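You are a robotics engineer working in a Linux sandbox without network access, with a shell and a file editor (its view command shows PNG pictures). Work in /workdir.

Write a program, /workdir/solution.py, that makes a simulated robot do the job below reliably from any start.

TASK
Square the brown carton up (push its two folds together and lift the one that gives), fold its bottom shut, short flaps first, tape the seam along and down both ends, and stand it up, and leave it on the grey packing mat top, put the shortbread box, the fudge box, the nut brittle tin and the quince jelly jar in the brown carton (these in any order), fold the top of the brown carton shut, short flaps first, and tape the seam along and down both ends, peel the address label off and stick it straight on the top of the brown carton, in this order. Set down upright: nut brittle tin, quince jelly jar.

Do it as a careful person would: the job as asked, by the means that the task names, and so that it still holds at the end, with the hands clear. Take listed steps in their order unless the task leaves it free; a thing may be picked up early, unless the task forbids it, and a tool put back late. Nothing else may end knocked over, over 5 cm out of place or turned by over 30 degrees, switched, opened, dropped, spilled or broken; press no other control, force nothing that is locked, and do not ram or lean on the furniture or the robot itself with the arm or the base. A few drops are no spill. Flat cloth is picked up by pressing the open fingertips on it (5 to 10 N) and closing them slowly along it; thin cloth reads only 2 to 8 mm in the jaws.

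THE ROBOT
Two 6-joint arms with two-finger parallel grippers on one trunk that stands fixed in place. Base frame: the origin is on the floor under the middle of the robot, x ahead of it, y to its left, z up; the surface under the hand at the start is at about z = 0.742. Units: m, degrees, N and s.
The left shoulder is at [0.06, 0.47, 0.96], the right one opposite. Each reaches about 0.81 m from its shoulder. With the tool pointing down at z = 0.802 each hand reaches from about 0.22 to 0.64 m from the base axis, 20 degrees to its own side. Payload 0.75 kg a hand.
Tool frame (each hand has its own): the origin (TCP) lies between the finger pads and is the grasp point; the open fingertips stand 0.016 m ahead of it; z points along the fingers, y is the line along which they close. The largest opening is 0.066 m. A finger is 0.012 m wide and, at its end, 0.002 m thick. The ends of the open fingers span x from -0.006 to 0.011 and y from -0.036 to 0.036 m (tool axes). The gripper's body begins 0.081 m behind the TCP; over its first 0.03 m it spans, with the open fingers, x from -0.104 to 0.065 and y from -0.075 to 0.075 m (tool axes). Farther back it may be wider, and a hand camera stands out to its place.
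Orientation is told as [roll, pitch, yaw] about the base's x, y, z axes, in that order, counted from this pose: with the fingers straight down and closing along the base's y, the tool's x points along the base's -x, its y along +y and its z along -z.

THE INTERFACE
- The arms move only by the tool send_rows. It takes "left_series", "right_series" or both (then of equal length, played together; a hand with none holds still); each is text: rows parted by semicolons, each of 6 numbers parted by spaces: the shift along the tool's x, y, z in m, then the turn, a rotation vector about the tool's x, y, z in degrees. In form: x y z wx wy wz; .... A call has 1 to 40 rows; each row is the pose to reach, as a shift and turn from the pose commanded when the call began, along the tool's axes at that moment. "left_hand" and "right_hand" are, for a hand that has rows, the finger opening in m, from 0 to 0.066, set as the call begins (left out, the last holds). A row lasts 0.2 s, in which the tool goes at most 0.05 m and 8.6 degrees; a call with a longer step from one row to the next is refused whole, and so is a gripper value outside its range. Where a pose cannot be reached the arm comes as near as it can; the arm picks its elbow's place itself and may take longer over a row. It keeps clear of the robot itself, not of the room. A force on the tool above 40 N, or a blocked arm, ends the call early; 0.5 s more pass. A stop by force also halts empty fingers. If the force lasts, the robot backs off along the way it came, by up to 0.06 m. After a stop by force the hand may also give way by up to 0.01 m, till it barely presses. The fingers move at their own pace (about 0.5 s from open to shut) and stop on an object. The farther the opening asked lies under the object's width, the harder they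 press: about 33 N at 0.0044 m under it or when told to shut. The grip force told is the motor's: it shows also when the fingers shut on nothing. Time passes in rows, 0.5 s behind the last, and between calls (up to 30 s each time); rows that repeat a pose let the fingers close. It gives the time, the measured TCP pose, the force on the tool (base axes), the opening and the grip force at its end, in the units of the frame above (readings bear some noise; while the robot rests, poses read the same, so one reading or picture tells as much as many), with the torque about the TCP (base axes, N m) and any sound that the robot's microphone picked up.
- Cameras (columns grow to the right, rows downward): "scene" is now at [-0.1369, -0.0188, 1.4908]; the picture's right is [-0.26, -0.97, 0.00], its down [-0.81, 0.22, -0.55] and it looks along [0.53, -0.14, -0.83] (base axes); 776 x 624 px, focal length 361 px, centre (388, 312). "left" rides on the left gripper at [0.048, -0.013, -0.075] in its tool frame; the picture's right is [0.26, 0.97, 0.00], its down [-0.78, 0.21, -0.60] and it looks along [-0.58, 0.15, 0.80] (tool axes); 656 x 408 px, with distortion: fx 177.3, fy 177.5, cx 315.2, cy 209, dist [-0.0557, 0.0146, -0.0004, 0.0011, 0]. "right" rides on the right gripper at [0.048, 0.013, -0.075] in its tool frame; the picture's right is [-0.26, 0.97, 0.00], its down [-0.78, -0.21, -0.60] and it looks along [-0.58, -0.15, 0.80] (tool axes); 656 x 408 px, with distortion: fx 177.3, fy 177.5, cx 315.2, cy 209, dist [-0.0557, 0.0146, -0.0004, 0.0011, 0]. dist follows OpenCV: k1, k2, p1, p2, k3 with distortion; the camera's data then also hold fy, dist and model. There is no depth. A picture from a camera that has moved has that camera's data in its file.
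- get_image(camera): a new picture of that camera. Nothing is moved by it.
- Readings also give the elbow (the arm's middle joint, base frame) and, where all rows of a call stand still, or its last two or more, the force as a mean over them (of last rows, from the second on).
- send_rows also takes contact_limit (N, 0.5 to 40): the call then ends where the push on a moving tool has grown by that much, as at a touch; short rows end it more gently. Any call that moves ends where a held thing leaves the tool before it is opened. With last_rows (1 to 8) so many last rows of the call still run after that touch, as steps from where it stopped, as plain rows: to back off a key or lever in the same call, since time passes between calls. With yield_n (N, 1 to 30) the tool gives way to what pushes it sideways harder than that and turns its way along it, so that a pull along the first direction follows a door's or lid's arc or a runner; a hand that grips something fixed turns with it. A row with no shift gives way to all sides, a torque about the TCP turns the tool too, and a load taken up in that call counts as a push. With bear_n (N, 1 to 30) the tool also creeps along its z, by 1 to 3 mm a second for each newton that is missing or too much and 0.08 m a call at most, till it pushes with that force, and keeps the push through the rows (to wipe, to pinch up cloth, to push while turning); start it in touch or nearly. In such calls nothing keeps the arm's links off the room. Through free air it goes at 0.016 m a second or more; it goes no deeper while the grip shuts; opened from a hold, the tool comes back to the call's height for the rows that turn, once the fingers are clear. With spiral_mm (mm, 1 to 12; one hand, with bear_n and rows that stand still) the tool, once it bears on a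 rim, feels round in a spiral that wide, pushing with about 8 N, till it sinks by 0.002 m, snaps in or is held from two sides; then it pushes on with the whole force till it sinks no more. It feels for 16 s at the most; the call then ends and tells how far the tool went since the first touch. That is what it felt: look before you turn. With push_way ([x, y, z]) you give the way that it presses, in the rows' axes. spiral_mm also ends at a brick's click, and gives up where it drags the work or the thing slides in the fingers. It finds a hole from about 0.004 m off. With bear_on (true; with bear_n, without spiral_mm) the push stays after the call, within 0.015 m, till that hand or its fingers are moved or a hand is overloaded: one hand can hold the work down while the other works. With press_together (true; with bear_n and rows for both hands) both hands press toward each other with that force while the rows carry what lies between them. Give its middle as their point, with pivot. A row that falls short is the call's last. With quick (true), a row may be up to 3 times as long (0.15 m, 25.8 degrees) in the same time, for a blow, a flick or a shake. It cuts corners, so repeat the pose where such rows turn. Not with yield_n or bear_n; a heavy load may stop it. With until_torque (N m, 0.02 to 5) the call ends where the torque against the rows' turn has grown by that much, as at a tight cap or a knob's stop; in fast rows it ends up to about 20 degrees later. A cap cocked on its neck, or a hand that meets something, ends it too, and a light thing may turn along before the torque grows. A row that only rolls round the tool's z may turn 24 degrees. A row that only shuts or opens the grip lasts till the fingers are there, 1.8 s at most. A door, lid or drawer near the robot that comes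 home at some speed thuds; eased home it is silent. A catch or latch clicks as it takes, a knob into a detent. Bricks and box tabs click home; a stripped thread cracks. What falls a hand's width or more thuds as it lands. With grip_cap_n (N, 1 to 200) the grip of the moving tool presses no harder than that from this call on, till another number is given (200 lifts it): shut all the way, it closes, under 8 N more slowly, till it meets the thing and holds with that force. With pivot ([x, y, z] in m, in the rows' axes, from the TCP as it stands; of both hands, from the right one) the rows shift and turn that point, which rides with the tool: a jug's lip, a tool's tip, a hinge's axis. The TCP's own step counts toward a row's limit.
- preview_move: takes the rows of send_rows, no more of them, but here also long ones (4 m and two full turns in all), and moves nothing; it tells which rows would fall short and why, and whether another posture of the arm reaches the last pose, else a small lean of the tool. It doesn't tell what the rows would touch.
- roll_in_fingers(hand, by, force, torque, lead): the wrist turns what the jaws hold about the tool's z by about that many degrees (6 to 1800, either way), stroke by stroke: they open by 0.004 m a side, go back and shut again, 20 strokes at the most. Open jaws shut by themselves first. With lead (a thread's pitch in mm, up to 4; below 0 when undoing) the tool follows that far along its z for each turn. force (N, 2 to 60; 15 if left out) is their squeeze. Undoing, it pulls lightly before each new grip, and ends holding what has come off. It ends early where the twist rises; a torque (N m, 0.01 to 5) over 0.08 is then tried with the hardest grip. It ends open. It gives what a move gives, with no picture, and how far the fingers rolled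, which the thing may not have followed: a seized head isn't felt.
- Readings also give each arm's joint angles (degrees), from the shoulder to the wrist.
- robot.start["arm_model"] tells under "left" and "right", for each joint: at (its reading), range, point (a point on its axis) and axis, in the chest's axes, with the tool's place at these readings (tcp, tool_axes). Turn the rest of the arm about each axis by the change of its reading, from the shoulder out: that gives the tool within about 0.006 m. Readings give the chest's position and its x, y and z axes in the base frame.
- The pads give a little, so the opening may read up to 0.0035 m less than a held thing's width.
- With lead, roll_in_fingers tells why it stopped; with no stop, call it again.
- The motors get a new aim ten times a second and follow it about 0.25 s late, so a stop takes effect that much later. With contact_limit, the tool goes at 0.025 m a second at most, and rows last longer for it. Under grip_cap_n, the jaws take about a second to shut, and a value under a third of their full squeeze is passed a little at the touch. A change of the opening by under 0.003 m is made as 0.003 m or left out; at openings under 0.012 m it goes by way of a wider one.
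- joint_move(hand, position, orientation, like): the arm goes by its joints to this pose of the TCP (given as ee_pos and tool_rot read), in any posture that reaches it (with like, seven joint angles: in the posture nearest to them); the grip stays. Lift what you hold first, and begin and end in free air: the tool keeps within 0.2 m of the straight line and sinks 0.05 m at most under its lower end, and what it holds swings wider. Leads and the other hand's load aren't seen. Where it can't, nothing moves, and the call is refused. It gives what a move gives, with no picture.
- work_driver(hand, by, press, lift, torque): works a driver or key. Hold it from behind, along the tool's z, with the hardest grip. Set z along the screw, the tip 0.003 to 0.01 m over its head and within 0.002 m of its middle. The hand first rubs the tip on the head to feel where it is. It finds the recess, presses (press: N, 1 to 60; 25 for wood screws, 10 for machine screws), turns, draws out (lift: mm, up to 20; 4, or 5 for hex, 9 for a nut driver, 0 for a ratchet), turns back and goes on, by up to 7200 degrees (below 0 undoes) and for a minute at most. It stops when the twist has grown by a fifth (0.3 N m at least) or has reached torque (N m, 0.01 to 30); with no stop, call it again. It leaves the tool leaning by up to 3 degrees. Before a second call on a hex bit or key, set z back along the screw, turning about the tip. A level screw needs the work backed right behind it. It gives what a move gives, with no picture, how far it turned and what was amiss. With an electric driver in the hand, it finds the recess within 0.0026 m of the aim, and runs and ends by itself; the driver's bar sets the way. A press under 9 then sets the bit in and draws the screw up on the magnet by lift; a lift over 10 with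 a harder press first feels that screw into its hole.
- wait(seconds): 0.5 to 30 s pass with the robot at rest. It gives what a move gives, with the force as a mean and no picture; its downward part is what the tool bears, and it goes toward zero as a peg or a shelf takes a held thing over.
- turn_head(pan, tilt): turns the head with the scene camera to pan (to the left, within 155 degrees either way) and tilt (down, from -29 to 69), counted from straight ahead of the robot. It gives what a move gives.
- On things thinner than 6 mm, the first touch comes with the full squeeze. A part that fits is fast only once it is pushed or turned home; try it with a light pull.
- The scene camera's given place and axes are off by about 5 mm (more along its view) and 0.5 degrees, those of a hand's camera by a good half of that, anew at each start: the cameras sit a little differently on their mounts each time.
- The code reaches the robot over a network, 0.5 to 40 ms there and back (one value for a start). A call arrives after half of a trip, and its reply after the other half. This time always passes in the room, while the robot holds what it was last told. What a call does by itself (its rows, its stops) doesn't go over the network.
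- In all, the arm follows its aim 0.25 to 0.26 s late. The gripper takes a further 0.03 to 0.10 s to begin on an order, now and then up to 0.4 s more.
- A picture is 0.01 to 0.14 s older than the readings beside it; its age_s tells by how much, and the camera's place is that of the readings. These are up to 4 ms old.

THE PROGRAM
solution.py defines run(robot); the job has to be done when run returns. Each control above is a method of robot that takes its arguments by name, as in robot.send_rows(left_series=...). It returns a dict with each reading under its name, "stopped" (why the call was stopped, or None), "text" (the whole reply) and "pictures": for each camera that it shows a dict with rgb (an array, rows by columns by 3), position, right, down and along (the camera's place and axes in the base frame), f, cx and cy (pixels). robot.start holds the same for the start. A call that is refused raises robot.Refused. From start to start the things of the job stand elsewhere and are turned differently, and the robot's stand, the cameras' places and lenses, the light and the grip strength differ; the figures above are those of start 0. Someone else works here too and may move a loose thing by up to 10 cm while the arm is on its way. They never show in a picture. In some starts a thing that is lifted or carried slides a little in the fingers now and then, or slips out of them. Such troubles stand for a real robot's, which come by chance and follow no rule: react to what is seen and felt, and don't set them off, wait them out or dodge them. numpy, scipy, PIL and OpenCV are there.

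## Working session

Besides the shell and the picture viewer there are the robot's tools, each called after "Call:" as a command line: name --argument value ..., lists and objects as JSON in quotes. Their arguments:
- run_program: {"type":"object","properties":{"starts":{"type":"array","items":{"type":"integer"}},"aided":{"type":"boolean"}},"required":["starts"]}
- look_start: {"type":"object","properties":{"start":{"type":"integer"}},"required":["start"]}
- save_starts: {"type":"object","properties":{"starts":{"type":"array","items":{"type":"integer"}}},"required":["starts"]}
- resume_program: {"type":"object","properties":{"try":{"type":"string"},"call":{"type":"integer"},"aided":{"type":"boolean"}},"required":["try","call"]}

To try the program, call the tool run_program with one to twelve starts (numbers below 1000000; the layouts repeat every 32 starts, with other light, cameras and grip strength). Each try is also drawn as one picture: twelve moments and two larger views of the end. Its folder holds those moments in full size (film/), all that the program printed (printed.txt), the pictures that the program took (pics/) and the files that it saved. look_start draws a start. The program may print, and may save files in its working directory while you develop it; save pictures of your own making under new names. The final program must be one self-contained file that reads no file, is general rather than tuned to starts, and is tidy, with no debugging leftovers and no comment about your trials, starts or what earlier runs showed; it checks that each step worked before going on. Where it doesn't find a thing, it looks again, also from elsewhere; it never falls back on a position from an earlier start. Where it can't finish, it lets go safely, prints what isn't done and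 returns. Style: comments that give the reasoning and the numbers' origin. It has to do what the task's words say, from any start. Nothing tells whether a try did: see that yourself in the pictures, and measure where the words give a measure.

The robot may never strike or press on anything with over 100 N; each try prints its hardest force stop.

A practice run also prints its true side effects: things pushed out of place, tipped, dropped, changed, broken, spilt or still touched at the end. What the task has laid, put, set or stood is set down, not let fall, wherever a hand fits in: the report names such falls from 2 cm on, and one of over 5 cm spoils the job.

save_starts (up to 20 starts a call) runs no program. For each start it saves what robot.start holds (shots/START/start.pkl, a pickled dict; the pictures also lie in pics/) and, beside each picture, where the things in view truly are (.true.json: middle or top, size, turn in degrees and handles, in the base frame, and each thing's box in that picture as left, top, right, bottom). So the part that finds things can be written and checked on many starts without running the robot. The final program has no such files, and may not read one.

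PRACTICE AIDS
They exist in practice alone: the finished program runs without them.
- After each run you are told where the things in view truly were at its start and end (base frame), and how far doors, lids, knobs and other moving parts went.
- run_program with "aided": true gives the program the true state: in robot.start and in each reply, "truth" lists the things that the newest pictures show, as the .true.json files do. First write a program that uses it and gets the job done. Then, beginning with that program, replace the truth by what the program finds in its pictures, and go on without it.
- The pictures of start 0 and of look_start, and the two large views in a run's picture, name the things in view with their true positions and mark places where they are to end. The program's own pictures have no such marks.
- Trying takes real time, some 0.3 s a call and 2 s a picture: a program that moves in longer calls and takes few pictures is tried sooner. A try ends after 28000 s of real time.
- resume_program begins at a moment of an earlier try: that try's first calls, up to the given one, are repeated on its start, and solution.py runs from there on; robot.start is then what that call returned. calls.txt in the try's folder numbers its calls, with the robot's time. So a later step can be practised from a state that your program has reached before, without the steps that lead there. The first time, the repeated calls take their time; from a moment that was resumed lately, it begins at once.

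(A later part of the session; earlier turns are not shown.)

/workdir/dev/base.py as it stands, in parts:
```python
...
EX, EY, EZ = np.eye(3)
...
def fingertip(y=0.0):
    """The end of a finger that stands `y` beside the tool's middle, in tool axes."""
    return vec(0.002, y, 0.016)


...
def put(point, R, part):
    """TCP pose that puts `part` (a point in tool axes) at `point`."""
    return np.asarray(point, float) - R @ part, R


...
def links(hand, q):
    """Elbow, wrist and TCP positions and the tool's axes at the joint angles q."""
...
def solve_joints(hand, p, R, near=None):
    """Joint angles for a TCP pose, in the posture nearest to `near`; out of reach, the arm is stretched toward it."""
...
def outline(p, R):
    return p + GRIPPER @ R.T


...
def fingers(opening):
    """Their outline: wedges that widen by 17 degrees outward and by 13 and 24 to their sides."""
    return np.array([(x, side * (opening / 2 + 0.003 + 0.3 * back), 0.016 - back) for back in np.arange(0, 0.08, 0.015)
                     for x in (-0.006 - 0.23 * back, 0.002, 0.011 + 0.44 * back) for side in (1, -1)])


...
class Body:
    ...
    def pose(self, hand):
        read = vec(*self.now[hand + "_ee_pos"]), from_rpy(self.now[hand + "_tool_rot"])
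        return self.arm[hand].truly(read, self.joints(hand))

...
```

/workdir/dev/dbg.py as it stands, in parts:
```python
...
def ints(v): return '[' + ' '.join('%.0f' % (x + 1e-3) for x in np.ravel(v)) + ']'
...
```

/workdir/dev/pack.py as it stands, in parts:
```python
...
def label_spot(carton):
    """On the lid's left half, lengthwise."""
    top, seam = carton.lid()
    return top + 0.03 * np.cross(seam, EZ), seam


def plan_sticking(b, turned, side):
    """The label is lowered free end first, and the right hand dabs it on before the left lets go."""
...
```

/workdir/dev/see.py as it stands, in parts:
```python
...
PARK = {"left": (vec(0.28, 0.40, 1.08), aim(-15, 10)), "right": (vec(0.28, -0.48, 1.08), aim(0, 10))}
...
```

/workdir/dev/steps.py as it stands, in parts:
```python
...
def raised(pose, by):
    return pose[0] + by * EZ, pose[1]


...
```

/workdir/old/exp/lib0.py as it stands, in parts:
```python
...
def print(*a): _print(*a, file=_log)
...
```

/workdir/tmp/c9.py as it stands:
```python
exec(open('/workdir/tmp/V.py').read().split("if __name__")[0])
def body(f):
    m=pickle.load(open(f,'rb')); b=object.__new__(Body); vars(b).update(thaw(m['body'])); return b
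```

```bash
cd /workdir && cat dev/carton.py dev/find.py; cat mk fk lg tmp/ed.py
```

```text
# ---------------------------------------------------------------- the carton

LONG, SHORT, FLAP, BOARD, SLOT = 0.22, 0.15, 0.075, 0.004, 0.002
HINGE = (0.051, 0.047)  # long and short flaps hinge this far from the walls' middle


CUBE = np.array(list(product((-1, 1), repeat=3)))


def vertices(middles, axes, halves):
    """The eight corners of each of some blocks."""
    return middles[:, None] + (CUBE * halves[:, None]) @ axes.transpose(0, 2, 1)


class Carton:
    """Where the carton is and how it is folded.

    Its x runs along a long wall and its z toward the end that is being worked on. Walls 0 to 3
    go round z, the long ones first and third; `skew` is the angle inside corner 0. Flap angles
    (0 straight, 90 shut) are listed for the +z end, then for the other end. `strips` counts the
    strips of tape on the +z end.
    """

    def __init__(self, centre, R, skew=90.0, flaps=np.zeros(8), strips=0):
        self.centre, self.R, self.skew, self.flaps, self.strips = vec(*centre), R, skew, vec(*flaps), strips

    def but(self, **changes):
        return Carton(**{**vars(self), **changes})

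    @property
    def yaw(self):
        return heading(self.R[:, 0])

    @property
    def upright(self):
        return self.R[2, 2] > 0.9

    def corner(self, i):
        along, across = ((-1, -1), (1, -1), (1, 1), (-1, 1))[i % 4]
        return self.centre + self.R @ (along * LONG * EX + across * SHORT * flat(self.skew)) / 2

    def wall(self, i):
        """Middle of the wall's inner face, its direction and its outward normal."""
        a, b = self.corner(i), self.corner(i + 1)
        return (a + b) / 2, unit(b - a), np.cross(unit(b - a), self.R[:, 2])

    def flap(self, i, angle=None):
        """Middle of the hinge, the way from there to the free edge, and the outer face's normal."""
        middle, _, out = self.wall(i)
        end = self.R[:, 2] * (1 if i < 4 else -1)
        angle = self.flaps[i] if angle is None else angle
        return (middle + end * HINGE[i % 2] + out * BOARD / 2,
                end * cos(angle) - out * sin(angle), out * cos(angle) + end * sin(angle))

    def boards(self):
        """Middles, axes and half sizes of the four walls and the eight flaps."""
        along = np.array([EX, flat(self.skew), -EX, -flat(self.skew)] * 3)
        out = along[:, [1, 0, 2]] * (1, -1, 0)
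        end = np.repeat([EZ, EZ, -EZ], 4, axis=0)
        angle = np.radians(np.r_[np.zeros(4), self.flaps])[:, None]
        way, normal = end * np.cos(angle) - out * np.sin(angle), out * np.cos(angle) + end * np.sin(angle)
        length, hinge = np.tile((LONG, SHORT), 6), np.tile(HINGE, 6)
        middles = (out * BOARD - np.roll(along * length[:, None], -1, axis=0)) / 2
        middles[4:] += (end * hinge[:, None] + way * FLAP / 2)[4:]
        halves = np.column_stack([length / 2, hinge, np.full(12, BOARD / 2)])
        halves[4:, 0] -= SLOT
        halves[4:, 1] = FLAP / 2
        return self.centre + middles @ self.R.T, self.R @ np.stack([along, way, normal], axis=2), halves

    def lowest(self):
        return vertices(*self.boards())[..., 2].min()

    def grounded(self):
        return self.but(centre=self.centre + (MAT - self.lowest()) * EZ)

    def folded(self, angle, *which):
        return self.but(flaps=[angle if i in which else now for i, now in enumerate(self.flaps)])

    def moved(self, x, y, yaw):
        """The carton elsewhere; a half turn makes no odds to it, so it turns the short way."""
        return self.but(centre=(x, y, self.centre[2]), R=rz(wrap(yaw - self.yaw, 180)) @ self.R)

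    def from_other_end(self):
        """The same carton, with its z toward the other end."""
        return Carton(self.centre, self.R @ rx(180), 180 - self.skew, self.flaps[[6, 5, 4, 7, 2, 1, 0, 3]])

    def is_near(self, other, distance, angle):
        return np.linalg.norm(self.centre - other.centre) < distance and np.linalg.norm(turn_between(self.R, other.R)) < angle

    def lid(self):
        """The middle of the shut end's outside, and the way along its seam toward the robot."""
        return self.centre + (HINGE[0] + BOARD / 2) * EZ, self.R[:, 0] * -np.sign(self.R[0, 0])

    def side_of(self, flaps, hand):
        """Which of these flaps faces this hand's side."""
        return max(flaps, key=lambda i: self.wall(i)[2] @ (EY if hand == "left" else -EY))

    def __call__(self, points):
        """The carton as an obstacle."""
        return np.min([outside(*(np.abs((points - middle) @ axes) - half).T)
                       for middle, axes, half in zip(*self.boards())], axis=0)


def lying(x, y, yaw, skew):
    """The carton on a long wall, x along `yaw` and its z to the right of that."""
    return Carton((x, y, MAT + BOARD + SHORT * sin(skew) / 2), rz(yaw) @ rx(90), skew)


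def on_end(x, y, yaw, skew=90.0, legs=FLAP):
    """The carton with its z up, standing on its lower flaps' edges or (legs=0) on a shut end."""
    return Carton((x, y, MAT + max(legs, BOARD / 2) + HINGE[0]), rz(yaw), skew, [0] * 4 + [0 if legs else 90] * 4)


# ---------------------------------------------------------------- finding things

# A block's twelve edges: the two axes whose faces meet there, the signs of these faces, the edge's own axis.
BLOCK_EDGES = np.array([(a, b, sa, sb, 3 - a - b) for a, b in ((0, 1), (0, 2), (1, 2)) for sa in (1, -1) for sb in (1, -1)])


def seen_edges(blocks, eye, ridges=False):
    """Points on the blocks' unhidden outlines, and the piece of edge that each stands for."""
    middles, axes, halves = blocks
    local = np.einsum("bi,bij->bj", eye - middles, axes)
    a, b, sa, sb, c = BLOCK_EDGES.T
    first, second = local[:, a] * sa > halves[:, a], local[:, b] * sb > halves[:, b]
    block, edge = np.nonzero((first | second if ridges else first ^ second) & (halves[:, c] > BOARD))
    arms = (axes * halves[:, None]).transpose(0, 2, 1)
    run = arms[block, c[edge]]
    points = middles[block] + arms[block, a[edge]] * sa[edge, None] + arms[block, b[edge]] * sb[edge, None]
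    points = (points[:, None] + np.linspace(-0.9, 0.9, 10)[:, None] * run[:, None]).reshape(-1, 3)
    rays = (points - eye) @ axes
    near, far = ((sign * np.sign(rays) * (halves[:, None] - 0.0002) - local[:, None]) / (rays + 1e-12) for sign in (-1, 1))
    seen = ~(near.max(axis=2) < np.minimum(far.min(axis=2), 1)).any(axis=0)
    return points[seen], np.repeat(run / 5, 10, axis=0)[seen]


class Edges:
    """Where the picture's colour steps, and in which direction: as a doubled angle, so that either sign counts."""

    def __init__(self, view):
        self.view = view
        r, g, b = np.moveaxis(np.log(blur(view.rgb, 0.6) + 20), 2, 0)
        # Card and wood differ more in hue than in brightness, and hue is grainier.
        dy, dx = np.gradient(np.array([g, blur(2.5 * (r - g), 0.7), blur(1.5 * (b - g), 0.7)]), axis=(1, 2))
        size = np.sqrt((dx ** 2 + dy ** 2).sum(axis=0))
        field = np.dstack([(dx ** 2 - dy ** 2).sum(axis=0), (2 * dx * dy).sum(axis=0)]) / ((size + 1e-6) * (size + 0.1))[..., None]
        # Taking off the local mean leaves nothing of the wood's grain.
        self.fine, self.coarse = ((blur(field, sigma) - blur(field, 5)) * view.free[..., None] for sigma in (0.5, 1.8))

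    def showing(self, points, pieces, coarse=False):
        """How clearly each piece of edge shows, and its length in pixels."""
        pixels = self.view.project(points)
        u, v = np.moveaxis(self.view.project(points + pieces) - pixels, -1, 0)
        field = sample(self.coarse if coarse else self.fine, pixels)
        return (field[..., 0] * (v * v - u * u) - 2 * field[..., 1] * u * v) / (u * u + v * v + 1e-12), np.hypot(u, v)

    def along(self, points, pieces, coarse=False):
        """The length (pixels) of these pieces of edge, weighted by how clearly each shows."""
        return np.multiply(*self.showing(points, pieces, coarse)).sum(axis=-1)

    def length(self, points, pieces):
        """The length (pixels) of as much of these pieces as is in view."""
        pixels = self.view.project(points)
        return np.linalg.norm(self.view.project(points + pieces) - pixels, axis=1) @ sample(self.view.free, pixels).clip(0.3)


def card_evidence(view, mat):
    """1 where something warm covers the mat, -1 on all that is grey or cool, 0 on what may be wood."""
    on_mat = np.zeros(view.free.shape, np.uint8)
    cv2.fillConvexPoly(on_mat, cv2.convexHull(np.int32(view.project(mat_edges(*mat)[0]).round())), 1)
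    on_mat = cv2.erode(on_mat, np.ones((3, 3), np.uint8)) > 0
    warm = warmth(view, 0.7)
    evidence = ((warm - np.percentile(warm[on_mat & (view.free > 0)], 6) - 0.35) / 0.15).clip(-1, 1)
    return np.where(on_mat, evidence, np.minimum(evidence, 0))


def find_carton(view, mat, guesses, reach=0.1, turns=range(-30, 31, 6), skews=(0, -14, 14)):
    """From guesses at how the carton stands and is folded: the best fit, and the share of its edges that show."""
    edges, eye = Edges(view), view.pose[0]
    stencil = Stencil(view, card_evidence(view, mat), guesses[0].centre, 0.4)

    def score(carton, guess, coarse=True):
        # Edges that do not show count against a fit. A flap seen edge on or face on shows little of its angle, so straying from the guess costs too.
        blocks = carton.boards()
        outlines = seen_edges(blocks, eye)
        return (edges.along(*outlines, coarse) * (2.2 if coarse else 1) - 0.2 * edges.length(*outlines) + 0.06 * stencil.cover(vertices(*blocks))
                - 0.5 * np.abs(carton.flaps - guess.flaps).sum() - 0.3 * abs(carton.skew - guess.skew))

    def swinging(guess):
        return guess.upright and not guess.strips

    def varied(carton, by):
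        # No flap stays more than 62 degrees outward.
        return carton.but(centre=carton.centre + (*by[:2], 0), R=rz(by[2]) @ carton.R, skew=abs(carton.skew + by[3]),
                          flaps=(carton.flaps + (*by[4:], 0, 0, 0, 0)).clip(-62)).grounded()

    def refined(carton, guess, steps, finest, coarse=True):
        return varied(carton, climb(lambda by: score(varied(carton, by), guess, coarse), np.zeros(8), steps, finest)[1])

    grid = np.arange(-reach, reach + 0.001, 0.007)
    shifts = np.array([(x, y, 0) for x in grid for y in grid if math.hypot(x, y) <= reach])
    fits = []
    for guess in guesses:
        peaks = []
        # Until an end is shut, the walls may lean otherwise than guessed.
        loose = guess.flaps[[0, 4]].max() < 60
        for turned, skewed in product(turns, [by for by in skews if by == 0 or loose and 15 < guess.skew + by < 110]):
            points, pieces = seen_edges(varied(guess, vec(0, 0, turned, skewed, 0, 0, 0, 0)).boards(), eye)
            scores = edges.along(points[::2] + shifts[:, None], pieces[::2], True)
            for _ in range(3):
                best = shifts[scores.argmax()]
                peaks.append(varied(guess, vec(*best[:2], turned, skewed, 0, 0, 0, 0)))
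                scores[np.linalg.norm(shifts - best, axis=1) < 0.02] = -np.inf
        for carton in [guess] + sorted(peaks, key=lambda peak: -score(peak, guess))[:3]:
            carton = refined(carton, guess, (0.004, 0.004, 2, 4, 0, 0, 0, 0), 0.5)
            for i in range(4 * swinging(guess)):
                carton = max((carton.folded(max(-62, carton.flaps[i] + by), i) for by in range(-48, 49, 6)), key=lambda option: score(option, guess))
            fits.append((refined(carton, guess, (0.004, 0.004, 2, 4, *[5 * swinging(guess)] * 4), 0.5), guess))
    carton, guess = max(fits, key=lambda fit: score(*fit) - 150 * np.linalg.norm(fit[0].centre - fit[1].centre))
    carton = refined(carton, guess, (0.002, 0.002, 1, 2, *[3 * swinging(guess)] * 4), 0.2, False)
    outlines = seen_edges(carton.boards(), eye)
    return carton, edges.along(*outlines) / edges.length(*outlines)


def circle(pose, radius, count=36):
    """Points round a circle in a frame's x-y plane, and the piece of edge that each stands for."""
    ring = np.array([flat(angle) for angle in np.arange(count) * 360 / count])
    return pose[0] + radius * ring @ pose[1].T, 2 * math.pi * radius / count * np.cross(EZ, ring) @ pose[1].T


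def tints(view, mat):
    """Redness, blueness, brightness and what parts brown (above 0) from yellow.

    They are logarithms, counted from the mat's grey so as to be free of the light and the camera.
    """
    logs = np.log(blur(view.rgb, 0.8) + 8)
    spots = vec(*mat[:2], MAT) + np.array([(x, y, 0) for x in np.linspace(-0.145, 0.145, 30) for y in np.linspace(-0.205, 0.205, 40)])
    pixels = view.project(spots)
    found = sample(logs, pixels)[sample(view.free, pixels) > 0.99]
    warm = found[:, 0] - found[:, 2]
    r, g, b = np.moveaxis(logs - np.median(found[warm < np.percentile(warm, 6) + 0.15], axis=0), 2, 0)
    return r - g, b - g, g, r - g + 0.4 * (b - g)


def without_tape(view, carton, spots):
    """Those spots (point, normal) along the seam at which the view shows no tape.

    On a wall tape is warmer than the card beside it by 0.5, card by less than 0.1. On the lid glare
    can take the difference down to 0.035, but there a bare seam shows as a dark line.
    """
    logs, across = np.log(blur(view.rgb, 0.7) + 8), np.cross(carton.lid()[1], EZ)

    def taped(point, normal):
        def colours(offsets):
            pixels = view.project(point + offsets[:, None, None] * across + np.outer((-0.003, 0, 0.003), np.cross(across, normal)))
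            return sample(logs, pixels).mean(axis=1)[sample(view.free, pixels).min(axis=1) > 0.99]

        seam, beside = colours(np.linspace(-0.012, 0.012, 17)), colours(vec(-0.042, -0.038, -0.034, 0.034, 0.038, 0.042))
        if len(seam) < 4 + 8 * normal[2] or len(beside) < 2 or unit(view.pose[0] - point) @ normal < 0.25:
            return False
        r, g, b = np.median(seam, axis=0) - beside.mean(axis=0)
        line = np.median(seam[:, 1]) - seam[:, 1].min()
        return np.linalg.norm((r - g, b - g, g)) > 0.012 + line if normal[2] else r - b > 0.2

    return [spot for spot in spots if not taped(*spot)]
#!/bin/bash
# ./mk [last stage] [extra dev files]: dev build
cd /workdir/dev; u=${1:-99}; shift; (cat base.py carton.py see.py find.py thing.py dbg.py steps.py pack.py main.py; echo "UNTIL = $u"; cat dbgrun.py; for x in "$@"; do cat $x.py; done) > ../solution.py; python3 -m py_compile ../solution.py
#!/bin/bash
cd /workdir; (if [ $# = 0 ]; then seq 0 31; else echo "$@" | tr ' ' '\n'; fi) | xargs -P 2 -I{} sh -c 'OMP_NUM_THREADS=1 python3 dev/fake.py {} > tmp/fake/{}.txt 2>&1'
for n in ${@:-$(seq 0 31)}; do echo "$n: $(grep -v 'FAST JOINT' tmp/fake/$n.txt | uniq | tr '\n' ' ' | cut -c1-420) | mv $(grep -c '^move' tmp/fake/$n/log.txt) carry $(grep -c carry_the tmp/fake/$n/log.txt) drag $(grep -c drag_the tmp/fake/$n/log.txt) low: $(grep -E '^. .* room (-[0-9]+|0|1|2) ' tmp/fake/$n/log.txt | awk '{printf "%s:%s ", $2, $4}') $(grep slow tmp/fake/$n/log.txt | tr '\n' ' ')"; done
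#!/bin/bash
# ./lg start [from-pattern] [lines] [cols]: the newest run's log of a start
cd /workdir; r=$(ls -d runs/*_start$1 | tail -1); echo "== $r"; sed -n "/${2:-.}/,\$p" $r/log.txt | head -${3:-60} | sed -E 's/([^0-9])0\./\1./g; s/\[ +/[/g; s/ +\]/]/g; s/ +/ /g' | cut -c1-${4:-190}
def ed(f, *pairs):
    p = '/workdir/dev/%s.py' % f; s = open(p).read()
    for a, c in zip(pairs[::2], pairs[1::2]):
        assert s.count(a) == 1, (f, s.count(a), a[:80]); s = s.replace(a, c)
    open(p, 'w').write(s)
def redef(f, name, text):
    """replace the top-level def `name`"""
    import re
    p = '/workdir/dev/%s.py' % f; s = open(p).read()
    m = re.search(r'^def %s\(.*?(?=^\n\n\S|\Z)' % name, s, re.S | re.M); assert m, name
    open(p, 'w').write(s[:m.start()] + text.strip('\n') + '\n' + s[m.end():])
```

```bash
cd /workdir && cat dev/dbgrun.py dev/fake.py; sed -n 1,140p dev/dbg.py; grep -n "PARK" dev/see.py
```

```text
_best_place = best_place
def best_place(b, options, *planners):
    def quiet(planner):
        def f(trial):
            PLANNING[0] += 1
            try: return planner(trial)
            finally: PLANNING[0] -= 1
        return f
    t = time.time(); r = _best_place(b, options, *[quiet(p) for p in planners])
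    if time.time() - t > 10: log('slow planning %.0f' % (time.time() - t))
    return r
if FAKE:
    def calibrate(b): b.mat = vec(*true_mat()[:2], 0); park(b, *HANDS)
    def see_carton(b, *others):
        if not b.gun_home:
            i = static()['brown carton inside']; b.carton = lying(*(vec(*i['top']) + rz(i['yaw']) @ vec(0.075, 0.045, 0))[:2], i['yaw'], 2); log(brief(b.carton))
        return b.carton
    def see_things(b, *names):
        for k in names:
            if k not in b.things: b.things[k] = true_thing(k)
    def recheck(b, hand, thing, share=1): return thing
    def still_there(b): return True
    def whiteness(b, points): return 1.0 * b.label_laid * (points[0][2] > 0.83)
    def look(b, *a, **k): return None
    def bare_spots(b): peer_at(b, *tape_spots(b.carton)[0]); peer_at(b, *tape_spots(b.carton)[2]); peer_at(b, *tape_spots(b.carton)[9]); return []
    def see_hold(b, hold): return hold
STAGE = [0]; GOES = 4; LIMIT = 3300
_recover = recover
def recover(b):
    if time.time() - T0 > LIMIT: log('OUT OF TIME'); raise Stuck('out of time')
    _recover(b)
_finish = finish
def finish(b):
    _finish(b)
    if not FAKE: mark(b, STAGE[0], '--- sub')
def mark(b, k, tag='=== MARK'):
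    b.wait(0.5); log(tag, k, STAGES[k][0] if k < len(STAGES) and tag[0] == '=' else '', 'call', call_no(), 't %.0f' % b.now['time_s'], 'real %.0f' % (time.time() - T0))
    pickle.dump(dict(t=b.now['time_s'], p=b.now['left_ee_pos'] + b.now['right_ee_pos'], n=call_no(), k=k, last=freeze(LAST[0]), body=freeze({n: v for n, v in vars(b).items() if n not in ('robot', 'now')})), open('mark_%d.pkl' % k if tag[0] == '=' else 'mark_%d_%d.pkl' % (k, call_no()), 'wb'))
def run(robot):
    b = Body(Spy(robot)); first = 0
    if b.now['time_s'] > 0.5 or os.environ.get('MARK'):
        def cost(f):
            m = pickle.load(open(f, 'rb'))
            return abs(m['t'] - b.now['time_s']) / 3 + 200 * np.abs(vec(*m['p']) - vec(*b.now['left_ee_pos'], *b.now['right_ee_pos'])).max() if 'body' in m else 1e9
        f = os.environ.get('MARK') or min(sorted(glob.glob('/workdir/runs/*_start%d/mark_*.pkl' % start_no()))[::-1], key=cost); m = pickle.load(open(f, 'rb'))
        vars(b).update(thaw(m['body'])); OFFSET[0] = m['n']; LAST[0] = thaw(m['last']); first = m['k']; log('resumed', f, cost(f))
        if FAKE:
            for h in HANDS: robot.cmd[h] = b.arm[h].command; robot.q[h] = b.arm[h].q
            b.wait(1)
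    for k in range(first, min(UNTIL, len(STAGES))):
        STAGE[0] = k
        try:
            if time.time() - T0 > LIMIT or not work_at(b, *STAGES[k]): log('GAVE UP'); return
        except Exception: log('CRASH', traceback.format_exc()); raise
        mark(b, k + 1)
"""dry run: python3 dev/fake.py START  (ideal arms, static world, table stops the fingertips)"""
import sys, os, json, pickle, runpy, glob, traceback
sys.path.insert(0, '/workdir/dev')
from base import *
N = int(sys.argv[1]); os.environ['FAKE'] = str(N); os.makedirs('/workdir/tmp/fake/%d' % N, exist_ok=True); os.chdir('/workdir/tmp/fake/%d' % N)
S = pickle.load(open(f'/workdir/shots/{N % 32}/start.pkl', 'rb'))
things = {}
for f in glob.glob(f'/workdir/shots/{N % 32}/pics/*.true.json'):
    for t in json.load(open(f))['things']: things[t['name']] = t
m = things['grey packing mat top']['top']
things.setdefault('red tape gun', dict(name='red tape gun', centre=[m[0] + 0.019, m[1] - 0.31, 0.769], yaw=5.0, tilt=0, handles=[[m[0] - 0.073, m[1] - 0.328, 0.769]]))
class Fake:
    class Refused(Exception): pass
    def __init__(s):
        s.start = dict(S, truth=list(things.values())); s.t = 0; s.n = 0
        s.cmd = {h: (vec(*S[h + '_ee_pos']), from_rpy(S[h + '_tool_rot'])) for h in HANDS}
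        s.q = {h: np.delete(S[h + '_joint angles'], 2) for h in HANDS}; s.w = {h: 0.066 for h in HANDS}; s.way = {h: np.zeros(6) for h in HANDS}
    def reply(s):
        r = dict(S, stopped=None, text='', time_s=s.t, truth=list(things.values())); s.n += 1
        for h in HANDS:
            q = s.q[h] + joint_lag(h, s.q[h], s.way[h]); p, R = links(h, q)[2:]
            low = min((p + R @ vec(0.002, y, 0.016))[2] for y in (-s.w[h] / 2 - .002, s.w[h] / 2 + .002)); p = p + EZ * max(0, 0.743 - low)
            r.update({h + '_ee_pos': list(p), h + '_tool_rot': list(to_rpy(R)), h + '_opening': s.w[h], h + '_joint angles': list(np.insert(q, 2, 0))})
        return r
    def send_rows(s, **k):
        for h in HANDS:
            if h + '_series' in k:
                p0, R0 = s.cmd[h]; rows = k[h + '_series'].split(';'); s.w[h] = k.get(h + '_hand', s.w[h])
                for row in rows:
                    v = vec(*map(float, row.split())); s.cmd[h] = (p0 + R0 @ v[:3], R0 @ turn(v[3:])); q = solve_joints(h, *s.cmd[h], s.q[h])
                    if np.abs(q - s.q[h]).max() > 25: print('FAST JOINT', s.n, h, s.q[h].round(), q.round())
                    s.way[h] = np.clip(s.way[h] + (q - s.q[h]) / 0.15, -1, 1); s.q[h] = q
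        s.t += 0.2 * len(rows) + 0.5; return s.reply()
    def joint_move(s, hand, position, orientation, like):
        s.cmd[hand] = (vec(*position), from_rpy(orientation)); s.q[hand] = solve_joints(hand, *s.cmd[hand], np.delete(like, 2)); s.t += 2; s.way[hand] *= 0; return s.reply()
    def get_image(s, camera): return dict(S, text='', stopped=None, truth=list(things.values()))
    def turn_head(s, **k): return s.reply()
    def wait(s, seconds): s.t += seconds; return s.reply()
F = Fake()
try: runpy.run_path('/workdir/solution.py')['run'](F); print('fake', N, 'ok: calls', F.n, 'time %.0f' % F.t)
except Exception: print('fake', N, 'calls', F.n, ''.join(l for l in traceback.format_exc().splitlines(True) if 'solution.py' not in l and '^^' not in l)[-900:])


import time, pickle, os, glob, json, traceback
np.set_printoptions(precision=4, suppress=True, linewidth=200)
_log = open('log.txt', 'w', buffering=1)
def log(*a): print(*[(np.round(x, 4) if isinstance(x, (np.ndarray, float)) else x) for x in a], file=_log)
def why(hand, poses, obstacles, q):
    poses = [p[:2] for p in poses]
    poses = poses[:1] + [pose for a, b in zip(poses, poses[1:]) for pose in between(a, b, steps_between(a, b, 0.05, 12))]; L = []
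    for k, pose in enumerate(poses):
        n = solve_joints(hand, *pose, q)
        m = np.minimum(n - JOINT_LOW, JOINT_HIGH - n); L += [(m.min(), 'q%d' % (m.argmin() + 1), k), (35 - np.abs(n - q).max(), 'step', k), (abs(n[4]) - 4 if n[4] * q[4] > 0 else -2.5, 'singular', k)]; q = n
        for j, o in enumerate((table, *obstacles)):
            d = o(outline(*pose)); L += [(1000 * d.min(), 'obst%d pt%s' % (j, GRIPPER[d.argmin()].round(2)), k), (1000 * (o((pose[0] - pose[1][:, 2] * 0.2)[None])[0] - 0.06), 'wrist obst%d' % j, k)]
    L += [(1000 * finger_room(poses, 0.06, [o]), 'finger ' + o.name, 0) for o in obstacles if isinstance(o, Thing)]
    v = min(L); return '<- %s at %d/%d' % (v[1], v[2], len(poses))
QUIET = {'transfer'}; TRUTH = {'n': 0}; FAKE = bool(os.environ.get('FAKE')); PLANNING = [0]; OFFSET = [0]; SPY = []; T0 = time.time()
def call_no(): return OFFSET[0] + SPY[0].n
def ints(v): return '[' + ' '.join('%.0f' % (x + 1e-3) for x in np.ravel(v)) + ']'
def brief(c): return 'c%s yaw%.0f zt%.0f sk%.0f f%s' % (ints(1000 * c.centre), c.yaw, math.degrees(math.acos(np.clip(c.R[2, 2], -1, 1))), c.skew, ints(c.flaps))
def off(b): return np.r_[b.mat[:2] - true_mat()[:2], 0]
def keep(kind, b, view, *data):
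    os.makedirs('views', exist_ok=True)
    pickle.dump(dict(kind=kind, png=cv2.imencode('.png', np.uint8(view.rgb[:, :, ::-1]))[1], free=np.packbits(view.free > 0), pose=view.pose, focal=view.focal, middle=view.middle,
                     mat=b.mat, off=off(b), data=freeze(data), truth={k: v for k, v in TRUTH.items() if k == 'n' or v['n'] == TRUTH['n']}, carton=freeze(b.carton)),
                open('views/%04d_%s.pkl' % (call_no(), kind), 'wb'))
def true_thing(k):
    x = TRUTH.get({'tape gun': 'red tape gun'}.get(k, k))
    if k == 'label feeder': x = TRUTH.get('address label'); return x and Feeder(k, *(vec(*x['centre']) + .026 * flat(x['yaw'] + 90))[:2], x['yaw'] + 90)
    if k == 'tape gun': return x and Gun(k, *(vec(*x['centre']) + rz(x['yaw']) @ vec(.0375, .009, 0))[:2], x['yaw'])
    return x and Thing(k, *x['centre'][:2], x['yaw'])
def terr(b, t):
    x = true_thing(t.name); return 'err%s' % ints(np.r_[1000 * (t.foot - x.foot - off(b))[:2], 0 if len(t.yaws()) == 1 else wrap(t.yaw - x.yaw, 180)]) if x else ''
def note(*a):
    k = a[0]
    if k == 'choose':
        if a[2] not in QUIET and not PLANNING[0]: log(a[1][0], a[2], 'room %.0f' % a[3][0], a[3][1] and [x for x in a[3][1] if not isinstance(x, Thing)], None if a[3][2] is None else ints(a[3][2]), why(a[1], a[4](*a[3][1]), a[5], a[3][2]) if a[3][2] is not None and a[3][0] < 3 else '')
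    elif k == 'calibration': log('mat', a[2], 'scene', a[3], 'kept', len(a[5]), 'of', len(a[1][3]), *['\n%s %s' % (h, a[4][h].round(3)) for h in HANDS])
    elif k == 'glide': print(a[1][2], end=' ', file=_log)
    elif k == 'jump':
        if a[2] > 1 or a[4] > 0: log('jump', a[1], a[2], '%.3f %.3f' % a[3:])
    elif k in ('shot', 'adjust'): pass
    elif k == 'place': log('PLACE', 'room %.0f' % a[4][0], a[4][1] and 'nr %d %s' % (a[3].index(a[4][1]), brief(a[4][1])))
    elif k == 'carton':
        b, view, guesses, c, shown = a[1:]; t = true_box() if len(TRUTH) > 1 else None; e = ''
        if t: t = like(t, c); e = 'err%s f%s' % (ints(np.r_[1000 * (c.centre - t.centre - off(b)), turn_between(t.R, c.R) @ t.R[2], c.skew - t.skew]), ints((c.flaps - t.flaps)[:4]))
        log('#%d SEE' % call_no(), brief(c), 'shown %.2f' % shown, e); keep(k, b, view, guesses, c, shown, t)
    elif k in ('thing', 'recheck'):
        b, view, t, score = a[1:]; log('#%d' % call_no(), k, t.name, ints(np.r_[1000 * t.foot[:2], t.yaw]), 'score %.2f' % score, terr(b, t)); keep(k + '_' + t.name[:3], b, view, t, score)
    elif k == 'tape':
        b, view, cam, c, bare = a[1:]; log('#%d TAPE' % call_no(), cam, ''.join('.' if any(np.allclose(p[0], q[0]) for q in bare) else '#' for p in tape_spots(c))); keep('tape_' + cam, b, view, c)
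    elif k == 'white': log('#%d white' % call_no(), a[3]); keep(k, a[1], a[2])
    elif k == 'hold':
        b, view, hold, match = a[1:]; HOLD[:] = hold, match, true_hold(b, hold); keep(k, b, view, *HOLD)
    elif k == 'station':
        b, c, hold, st = a[1:]; top, seam = c.lid(); o = []
        for h in HOLD[0], HOLD[2]:
            if h:
                g = placed(b.pose('right'), relative(h, (np.zeros(3), np.eye(3)))); r = g[0] + g[1] @ ROLLER - top
                o += [ints([1000 * r @ seam, 1000 * r @ np.cross(seam, EZ), 1000 * r[2], math.degrees(math.atan2(-g[1][2, 0], -g[1][:, 0] @ seam)), math.degrees(g[1][2, 2])])]
        log('#%d st' % call_no(), ints(vec(*st) * (1000, 1000, 1, 1, 1)), *o, 'm%.2f' % HOLD[1], 'F' + ints(b.force('right')), ' '.join(HEARD)); HEARD.clear()
    else: log(*a)
HOLD = [None, 0, None]; HEARD = []
def true_hold(b, hold):
    g = TRUTH.get('red tape gun')
    if not g or g['n'] != TRUTH['n']: return None
    prior = placed(b.pose('right'), relative(hold, (np.zeros(3), np.eye(3)))); c, h = vec(*g['centre']) + off(b), vec(*g['handles'][0]) + off(b)
    def res(w):
        R = turn(w) @ prior[1]
        return np.r_[1000 * (R @ vec(0.0938, 0.0169, 0) - (c - h)), wrap(heading(R[:, 0]) - g['yaw']) * math.hypot(*R[:2, 0]), math.degrees(math.acos(np.clip(R[2, 2], -1, 1))) - g['tilt'], 0.05 * w]
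    R = turn(least_squares(res, np.zeros(3)).x) @ prior[1]
    return relative((c + R @ vec(0.0375, 0.009, 0), R), b.pose('right'))
class Spy:
    def __init__(s, r): s.r = r; s.start = r.start; s.Refused = r.Refused; s.n = 0; s.note(r.start); SPY.append(s)
    def note(s, rep):
        t = rep.get('truth') or []
        if isinstance(t, dict): t = t['things']
        for x in t: TRUTH[x['name']] = dict(x, n=s.n)
        TRUTH['n'] = s.n
    def __getattr__(s, name):
        def f(**k):
            rep = getattr(s.r, name)(**k); s.n += 1; s.note(rep)
            if rep.get('stopped'): log('STOP', call_no(), rep['stopped'][:110])
            for l in rep['text'].split('\n'):
                if l.startswith('heard: ') and ('rip' in l or 'snap' in l): HEARD.append(l[7:])
                elif l and l != 'taken' and 'joints allow' not in l and 'stops so far' not in l and not l.startswith(('stopped in', 'time_s', 'left_', 'right_', 'chest', 'head pan')): log('TEXT', call_no(), l[:160])
            return rep
        return f
def snap(b, name, *cams):
    for cam in () if FAKE or b.mat is None else cams: keep(name + '_' + cam, b, look(b, cam))
    if HEARD: log('heard', *HEARD); HEARD.clear()
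SIDES = ('front', 'right', 'back', 'left'); LAST = [None]
def true_box(T=None):
    """carton frame: x A->B, y front->back, z toward the BOTTOM end"""
    T = T or TRUTH; n = T['n']; pts = []; skew = LAST[0].skew if LAST[0] else 2.0; flaps = LAST[0].flaps.copy() if LAST[0] else np.zeros(8)
    fresh = {k: x for k, x in T.items() if k != 'n' and x['n'] == n}
    for i, s in enumerate(SIDES):
        x = fresh.get('brown carton %s wall' % s)
        if x: skew = 180 - x['now'] if s == 'back' else x['now']
    m = Carton((0, 0, 0), np.eye(3), skew)
    for i, s in enumerate(SIDES):
        x = fresh.get('brown carton %s wall' % s if i else 'brown carton')
        if x: pts.append((m.wall(i)[0] + 0.002 * m.wall(i)[2], x['centre']))
        for j, e in ((i, 'bottom'), (i + 4, 'top')):
            x = fresh.get('brown carton %s %s flap' % (s, e))
            if x:
                flaps[j] = x['now']; h, d, _ = m.flap(j, x['now']); pts += [(h, x['pivot']), (h + d * 0.0375, x['centre']), (h + m.wall(i)[1] * (0.1 if j > 3 else -0.1), vec(*x['pivot']) + 0.1 * vec(*x['axis']))]
    if len(pts) < 3: return LAST[0]
    a, c = (np.array(v, float) for v in zip(*pts)); R = Rotation.align_vectors(c - c.mean(0), a - a.mean(0))[0].as_matrix()
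    LAST[0] = Carton(c.mean(0) - R @ a.mean(0), R, skew, flaps); return LAST[0]
def flipped(c):
    return Carton(c.centre, c.R @ rx(180), 180 - c.skew, c.flaps[[6, 5, 4, 7, 2, 1, 0, 3]])
def half_turned(c):
    return Carton(c.centre, c.R @ rz(180), c.skew, c.flaps[[2, 3, 0, 1, 6, 7, 4, 5]])
def like(c, prior):
    return max((c, flipped(c), half_turned(c), half_turned(flipped(c))), key=lambda k: np.trace(k.R.T @ prior.R))
def show(b, tag='', thing=None):
    if FAKE: return
    o = []; c = true_box() if len(TRUTH) > 1 else None
    if c and not thing: o.append(brief(like(c, b.carton)))
    x = TRUTH.get(getattr(thing, 'name', thing))
    if x and x['n'] == TRUTH['n']: o.append('%s y%.0f t%s' % (ints(1000 * vec(*x['centre'])), x['yaw'], x.get('tilt')))
    log('#%d' % call_no(), tag, *o, '|', *['%s e%s F%s w%.0f' % (h[0], ints(b.lag(h) * 1000), ints(b.force(h)), 1000 * b.opening(h)) for h in HANDS if np.linalg.norm(b.goal(h)[0] - PARK[h][0]) > 0.02])
def start_no():
    return int(os.environ.get('FAKE') or os.getcwd().split('start')[-1].split('_')[0])
_static = {}
def static():
    if not _static: _static.update({t['name']: t for f in sorted(glob.glob('/workdir/shots/%d/pics/*.true.json' % (start_no() % 32))) for t in json.load(open(f))['things']})
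    return _static
def true_mat(): return vec(*static()['grey packing mat top']['top'])
def freeze(v):
    if isinstance(v, (Carton, Thing, Arm)): return ('@', type(v).__name__, dict(vars(v)))
    if isinstance(v, dict): return {k: freeze(x) for k, x in v.items()}
    if isinstance(v, (list, tuple)): return type(v)(freeze(x) for x in v)
    return v
def thaw(v):
    if isinstance(v, tuple) and len(v) == 3 and isinstance(v[0], str) and v[0] == '@': o = object.__new__(globals()[v[1]]); vars(o).update(v[2]); return o
    if isinstance(v, dict): return {k: thaw(x) for k, x in v.items()}
    if isinstance(v, (list, tuple)): return type(v)(thaw(x) for x in v)
    return v
226:PARK = {"left": (vec(0.28, 0.40, 1.08), aim(-15, 10)), "right": (vec(0.28, -0.48, 1.08), aim(0, 10))}
```

```bash
cd /workdir && ./lg 16 '=== MARK 11' 50 170; ./lg 21 '=== MARK 7' 30 150; cat tmp/d4.py
```

```text
== runs/081_start16
=== MARK 11 stick the label on call 727 t 1256 real 2274
l peeling room 11 [45, 20, 12, 1] [48 43 91 77 -62 41] 
PLACE room 9 nr 3 c[513 -130 794] yaw145 zt0 sk92 f[90 90 90 90 90 90 90 90]
l steer_the_carton room 23 [50, 0] [44 24 91 55 36 -77] 
r steer_the_carton room 17 [50, 0] [2 26 87 51 79 -111] 
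#730 SEE c[452 -144 794] yaw143 zt0 sk90 f[90 90 90 90 90 90 90 90] shown .28 err[-1 1 0 0 -1] f[-0 0 -0 0]
#732 steered c[511 -134 794] yaw147 zt0 sk92 f[90 90 90 90 90 90 90 90] | l e[-2 -2 0] F[-8 8 4] w50 r e[2 -4 0] F[-7 -7 0] w50
#737 SEE c[510 -131 794] yaw148 zt0 sk92 f[90 90 90 90 90 90 90 90] shown .27 err[-2 1 1 0 0] f[-0 0 -0 0]
--- sub 11 call 738 t 1276 real 2309
l peeling room 11 [45, 20, 12, 1] [48 43 91 77 -62 41] 
#741 recheck label feeder [693 172 352] score .30 err[-2 1 0]
#743 astride [666 173 815] y-98 t0 | l e[0 -0 0] F[-5 4 4] w30
#746 peeled [682 173 905] y-98 t55 | l e[0 1 -2] F[1 -2 -4] w0
r dab_the_label room 27 [0, 25, 0] [30 37 57 13 64 -31] 
l lay_the_label room 10 [28] [65 54 50 103 -52 -3] 
r dab_the_label room 27 [0, 25, 0] [30 37 57 13 64 -31] 
#749 SEE c[517 -135 794] yaw148 zt0 sk86 f[90 90 90 90 90 90 90 90] shown .21 err[5 -3 0 1 -5] f[-0 0 -0 0]
#750 white -.3078125
#753 over [527 -107 923] y-122 t35 | l e[-0 -0 -1] F[-0 0 2] w0 r e[-3 -2 -10] F[-6 -4 -0] w50
#755 laid [524 -108 855] y-122 t0 | l e[0 -3 6] F[-6 11 6] w0 r e[-2 -2 -10] F[-5 -3 -0] w50
STOP 775 stopped (right hand): the arm was blocked (hand on the other arm); the commanded pose is now the measured one
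TEXT 775 stopped (right hand): the arm was blocked (hand on the other arm); the commanded pose is now the measured one
STUCK 775 stick the label on stopped (right hand): the arm was blocked (hand on the other arm); the commanded pose is now the measured one
heard snap
STOP 779 stopped in row 3 (right hand): the force on the tool passed its limit at 40 N (the readings are from after the
#785 SEE c[510 -132 794] yaw148 zt0 sk92 f[90 90 90 90 90 90 90 90] shown .26 err[-2 0 1 0 0] f[-0 0 -0 0]
#786 thing label feeder [692 171 352] score .49 err[147 291 24]
#786 thing tape gun [554 -465 20] score 1.09 err[-2 2 1]
#789 thing label feeder [693 173 352] score .45 err[147 293 24]
#792 thing label feeder [692 169 353] score .47 err[146 289 25]
#793 white -.3171875
r dab_the_label room 27 [0, 25, 0] [30 37 57 13 64 -31] 
#795 SEE c[509 -132 794] yaw148 zt0 sk92 f[90 90 90 90 90 90 90 90] shown .23 err[-4 1 0 0 0] f[-0 0 -0 0]
#807 SEE c[510 -131 794] yaw148 zt0 sk92 f[90 90 90 90 90 90 90 90] shown .25 err[-2 1 1 1 0] f[-0 0 -0 0]
--- sub 11 call 808 t 1376 real 2484
#808 stuck [521 -106 847] y-122 t0 |
#809 white 1.0
=== MARK 12 tidy up call 810 t 1377 real 2487
#811 thing tape gun [554 -465 20] score 1.09 err[-2 2 1]
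#814 recheck tape gun [555 -465 20] score .30 err[-1 2 1]
#816 recheck tape gun [554 -465 20] score .24 err[-2 2 1]
#818 grip c[510 -133 794] yaw147 zt0 sk92 f[90 90 90 90 90 90 90 90] | r e[-0 0 -1] F[1 -0 5] w22
=== MARK 13 call 823 t 1390 real 2505
== runs/081_start21
=== MARK 7 open its top call 382 t 608 real 1107
PLACE room 14 nr 0 c[450 -128 794] yaw160 zt0 sk91 f[2 0 0 -1 90 90 90 90]
l spread_a_flap room 15 [25, 0, 0] [61 47 35 1 73 -2] 
r spread_a_flap room 14 [15, 0, 0] [34 32 59 -1 74 2] 
jump right 1 .008 .008
#385 SEE c[450 -128 794] yaw160 zt0 sk91 f[2 0 -1 -1 90 90 90 90] shown .27 err[2 0 -0 0 -2] f[2 -1 -2 -1]
#388 out c[445 -130 794] yaw159 zt0 sk93 f[0 -97 0 -107 90 99 91 99] | l e[-0 3 -1] F[-0 -1 5] w0 r e[-2 0 -5] F[5 2 6] w0
#393 SEE c[446 -130 794] yaw160 zt0 sk92 f[2 -53 -1 -43 90 90 90 90] shown .32 err[-1 -1 -0 1 -0] f[2 44 -2 64]
--- sub 7 call 394 t 633 real 1142
PLACE room 16 nr 0 c[446 -130 794] yaw160 zt0 sk92 f[2 -53 -1 -43 90 90 90 90]
l spread_a_flap room 18 [35, 0, 0] [55 47 38 -2 60 3] 
r spread_a_flap room 16 [15, 40, 180] [33 14 87 11 68 134] 
#397 SEE c[446 -130 794] yaw160 zt0 sk92 f[1 -53 -1 -43 90 90 90 90] shown .29 err[-0 -0 -0 1 -0] f[1 -1 -2 15]
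#402 out c[446 -130 794] yaw159 zt0 sk93 f[-105 -52 -99 -58 90 98 90 98] | l e[-1 8 -9] F[4 -1 6] w0 r e[-1 -3 -0] F[3 -0 7] w0
#407 SEE c[445 -131 794] yaw159 zt0 sk92 f[-55 -53 -56 -43 90 90 90 90] shown .35 err[-0 -1 0 0 -1] f[50 -1 -3 15]
--- sub 7 call 408 t 660 real 1179
=== MARK 8 pack the goods call 409 t 661 real 1180
r carry_the_carton room 15 [1, 0, 1, 0] [85 27 89 129 -85 28] 
#411 SEE c[445 -131 794] yaw159 zt0 sk90 f[-57 -53 -56 -43 90 90 90 90] shown .33 err[-1 -0 -0 0 -2] f[0 -1 -3 15]
#412 astride c[445 -131 794] yaw159 zt0 sk93 f[-57 -52 -53 -58 90 98 90 98] | r e[-2 2 1] F[-0 2 1] w50
#413 grip c[445 -131 794] yaw159 zt0 sk93 f[-57 -58 -53 -58 90 98 90 98] | r e[0 2 2] F[-2 -1 6] w3
#414 over c[449 -244 794] yaw165 zt0 sk93 f[-57 -54 -53 -58 90 98 90 98] | r e[-1 5 4] F[1 6 0] w2
#415 down c[449 -244 794] yaw165 zt0 sk93 f[-57 -54 -53 -58 90 98 90 98] | r e[-1 5 4] F[0 6 -0] w2
jump right 2 .007 .000
#420 SEE c[449 -245 794] yaw165 zt0 sk92 f[-56 -53 -56 -16 90 90 90 90] shown .38 err[-1 -1 -0 -1 -0] f[1 -1 -3 42]
--- sub 8 call 421 t 684 real 1213
#422 thing nut brittle tin [507 62 0] score 1.31 err[0 -0 0]
#422 thing quince jelly jar [465 150 0] score 1.18 err[0 -1 0]
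#422 thing fudge box [321 43 24] score 1.09 err[-0 0 0]
#422 thing shortbread box [355 155 130] score .84 err[-0 1 -1]
exec(open('/workdir/tmp/c9.py').read())
PLANNING[0]=1
b=body('/workdir/runs/081_start15/mark_5.pkl'); b.things={}
def room(f,c):
    try: return min(p.room for p in f(supposing(b,c)).values())
    except NoWay: return -9
def hold(t,opts,bes):
    top, seam = t.carton.lid()
    def f(turned, tilt, roll, side, steep):
        astride, beside = aim(heading(seam) + 180 - turned, tilt, roll), aim(heading(seam) + side, steep, roll)
        stops = ((astride, 0.06, 0, 0.09, 0), (astride, 0.06, 0, 0.05, 0), (astride, 0.06, 0, 0.02, 6), (astride, 0.06, 0, 0, 17),
                 (astride, 0.06, 0, 0.03, 0), (astride, 0.06, 0.09, 0.06, 0),
                 (beside, 0, 0.09, 0.05, 0), (beside, 0, 0.055, 0.02, 0), (beside, 0, 0.055, 0, 0), (beside, 0, 0.055, 0, 18))
        return [pushing(put(top + s * seam + left * np.cross(seam, EZ) + z * EZ, R, fingertip()), -force * EZ) for R, s, left, z, force in stops]
    return {'l':t.choose("left", f, [o+k for o in opts for k in bes], [t.carton.folded(90, 0, 1, 2, 3)], enough=30)}
O1=list(product((35,),(50,42,35),(180,0))); O2=list(product((28,35,40),(56,50,42,35),(180,0)))
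for legs in (FLAP,0):
  for yaw in (-28,-36,-44):
    print('legs',legs,'yaw',yaw,' per cell: hold35 / hold wide / tape')
    for y in (-.11,-.14,-.17):
        o=[]
        for x in (.41,.43,.45,.47):
            c=on_end(x,y,yaw,legs=legs).folded(90,0,1,2,3)
            o.append('%3.0f/%3.0f/%3.0f'%(room(lambda t:hold(t,O1,[(120,55)]),c),room(lambda t:hold(t,O2,[(120,55),(135,55),(120,62),(135,62)]),c),room(plan_taping,c)))
        print(y,'  '.join(o))
```

```bash
cd /workdir && cat tmp/c9.py | head -30; cat > tmp/e1.py <<'E'
exec(open('/workdir/tmp/c9.py').read())
PLANNING[0]=1
b=body('/workdir/runs/081_start16/mark_11_738.pkl')
P=plan_sticking(b,20,1)
def arm_cloud(h,pose,q):
    e,w=links(h,q)[:2]
    return np.linspace(e,w,8), np.linspace(w,pose[0]-0.12*pose[1][:,2],4)
def test(lp, rp):
    ql=solve_joints('left',*lp,P['left'].posture); qr=solve_joints('right',*rp,P['right'].posture); qp=solve_joints('right',*PARK['right'])
    fa,wr=arm_cloud('left',lp,ql); L=np.vstack([outline(*lp), lp[0]+fingers(0.008)@lp[1].T]); out=[]
    for q in np.linspace(qr,qp,13):
        p,R=links('right',q)[2:]; pts=np.vstack([outline(p,R),p+fingers(.04)@R.T]); fb,wb=arm_cloud('right',(p,R),q)
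        out.append('%3.0f/%3.0f/%3.0f'%(1000*cdist(pts,L).min(),1000*cdist(pts,np.vstack([fa,wr])).min(),1000*cdist(np.vstack([fb,wb]),np.vstack([L,fa,wr])).min()))
    print(ints(1000*lp[0]),ints(ql),ints(1000*rp[0]),ints(qr),' '.join(out))
middle,seam=label_spot(b.carton)
rp=raised(put(middle+0.045*seam,P['right'].route[0][1],fingertip()),0.112)
lp=P['left'].route[7]
test(lp,rp); test(lp,P['right'].route[0])
left=np.cross(seam,EZ)
test((lp[0]+0.1*left,lp[1]),rp); test((lp[0]+0.1*left,lp[1]),P['right'].route[0])
E
python3 tmp/e1.py; grep -n '^77[3-6]' runs/081_start16/calls.txt | cut -c1-300
```

```text
exec(open('/workdir/tmp/V.py').read().split("if __name__")[0])
def body(f):
    m=pickle.load(open(f,'rb')); b=object.__new__(Body); vars(b).update(thaw(m['body'])); return b
[421 -68 964] [70 44 62 111 -57 -8] [485 -86 974] [39 28 69 9 59 -21]  16/ 92/ 93  40/121/122  72/153/155 104/185/189 136/215/222 169/244/254 199/270/285 228/294/314 254/317/337 273/337/358 291/355/376 307/371/392 321/382/407
[421 -68 964] [70 44 62 111 -57 -8] [561 -134 962] [30 37 57 13 64 -31]  89/179/175 118/196/197 136/216/218 157/237/240 179/258/264 202/279/288 226/299/312 248/318/334 269/334/354 285/349/369 298/363/383 310/374/396 321/382/407
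[475 17 964] [61 33 82 103 -46 0] [485 -86 974] [39 28 69 9 59 -21]  50/112/127  90/154/169 126/194/210 163/232/249 199/268/286 235/302/321 267/333/353 297/362/382 323/389/409 348/413/434 370/433/456 390/451/476 407/466/493
[475 17 964] [61 33 82 103 -46 0] [561 -134 962] [30 37 57 13 64 -31] 113/189/199 145/218/230 175/248/261 206/277/291 236/306/321 265/333/350 292/359/377 316/382/402 338/404/424 358/424/444 376/440/462 392/454/479 407/466/493
773:773 1331.9 s send_rows
774:774 1333.2 s send_rows
775:775 1333.9 s joint_move
776:776 1333.9 s get_image
```

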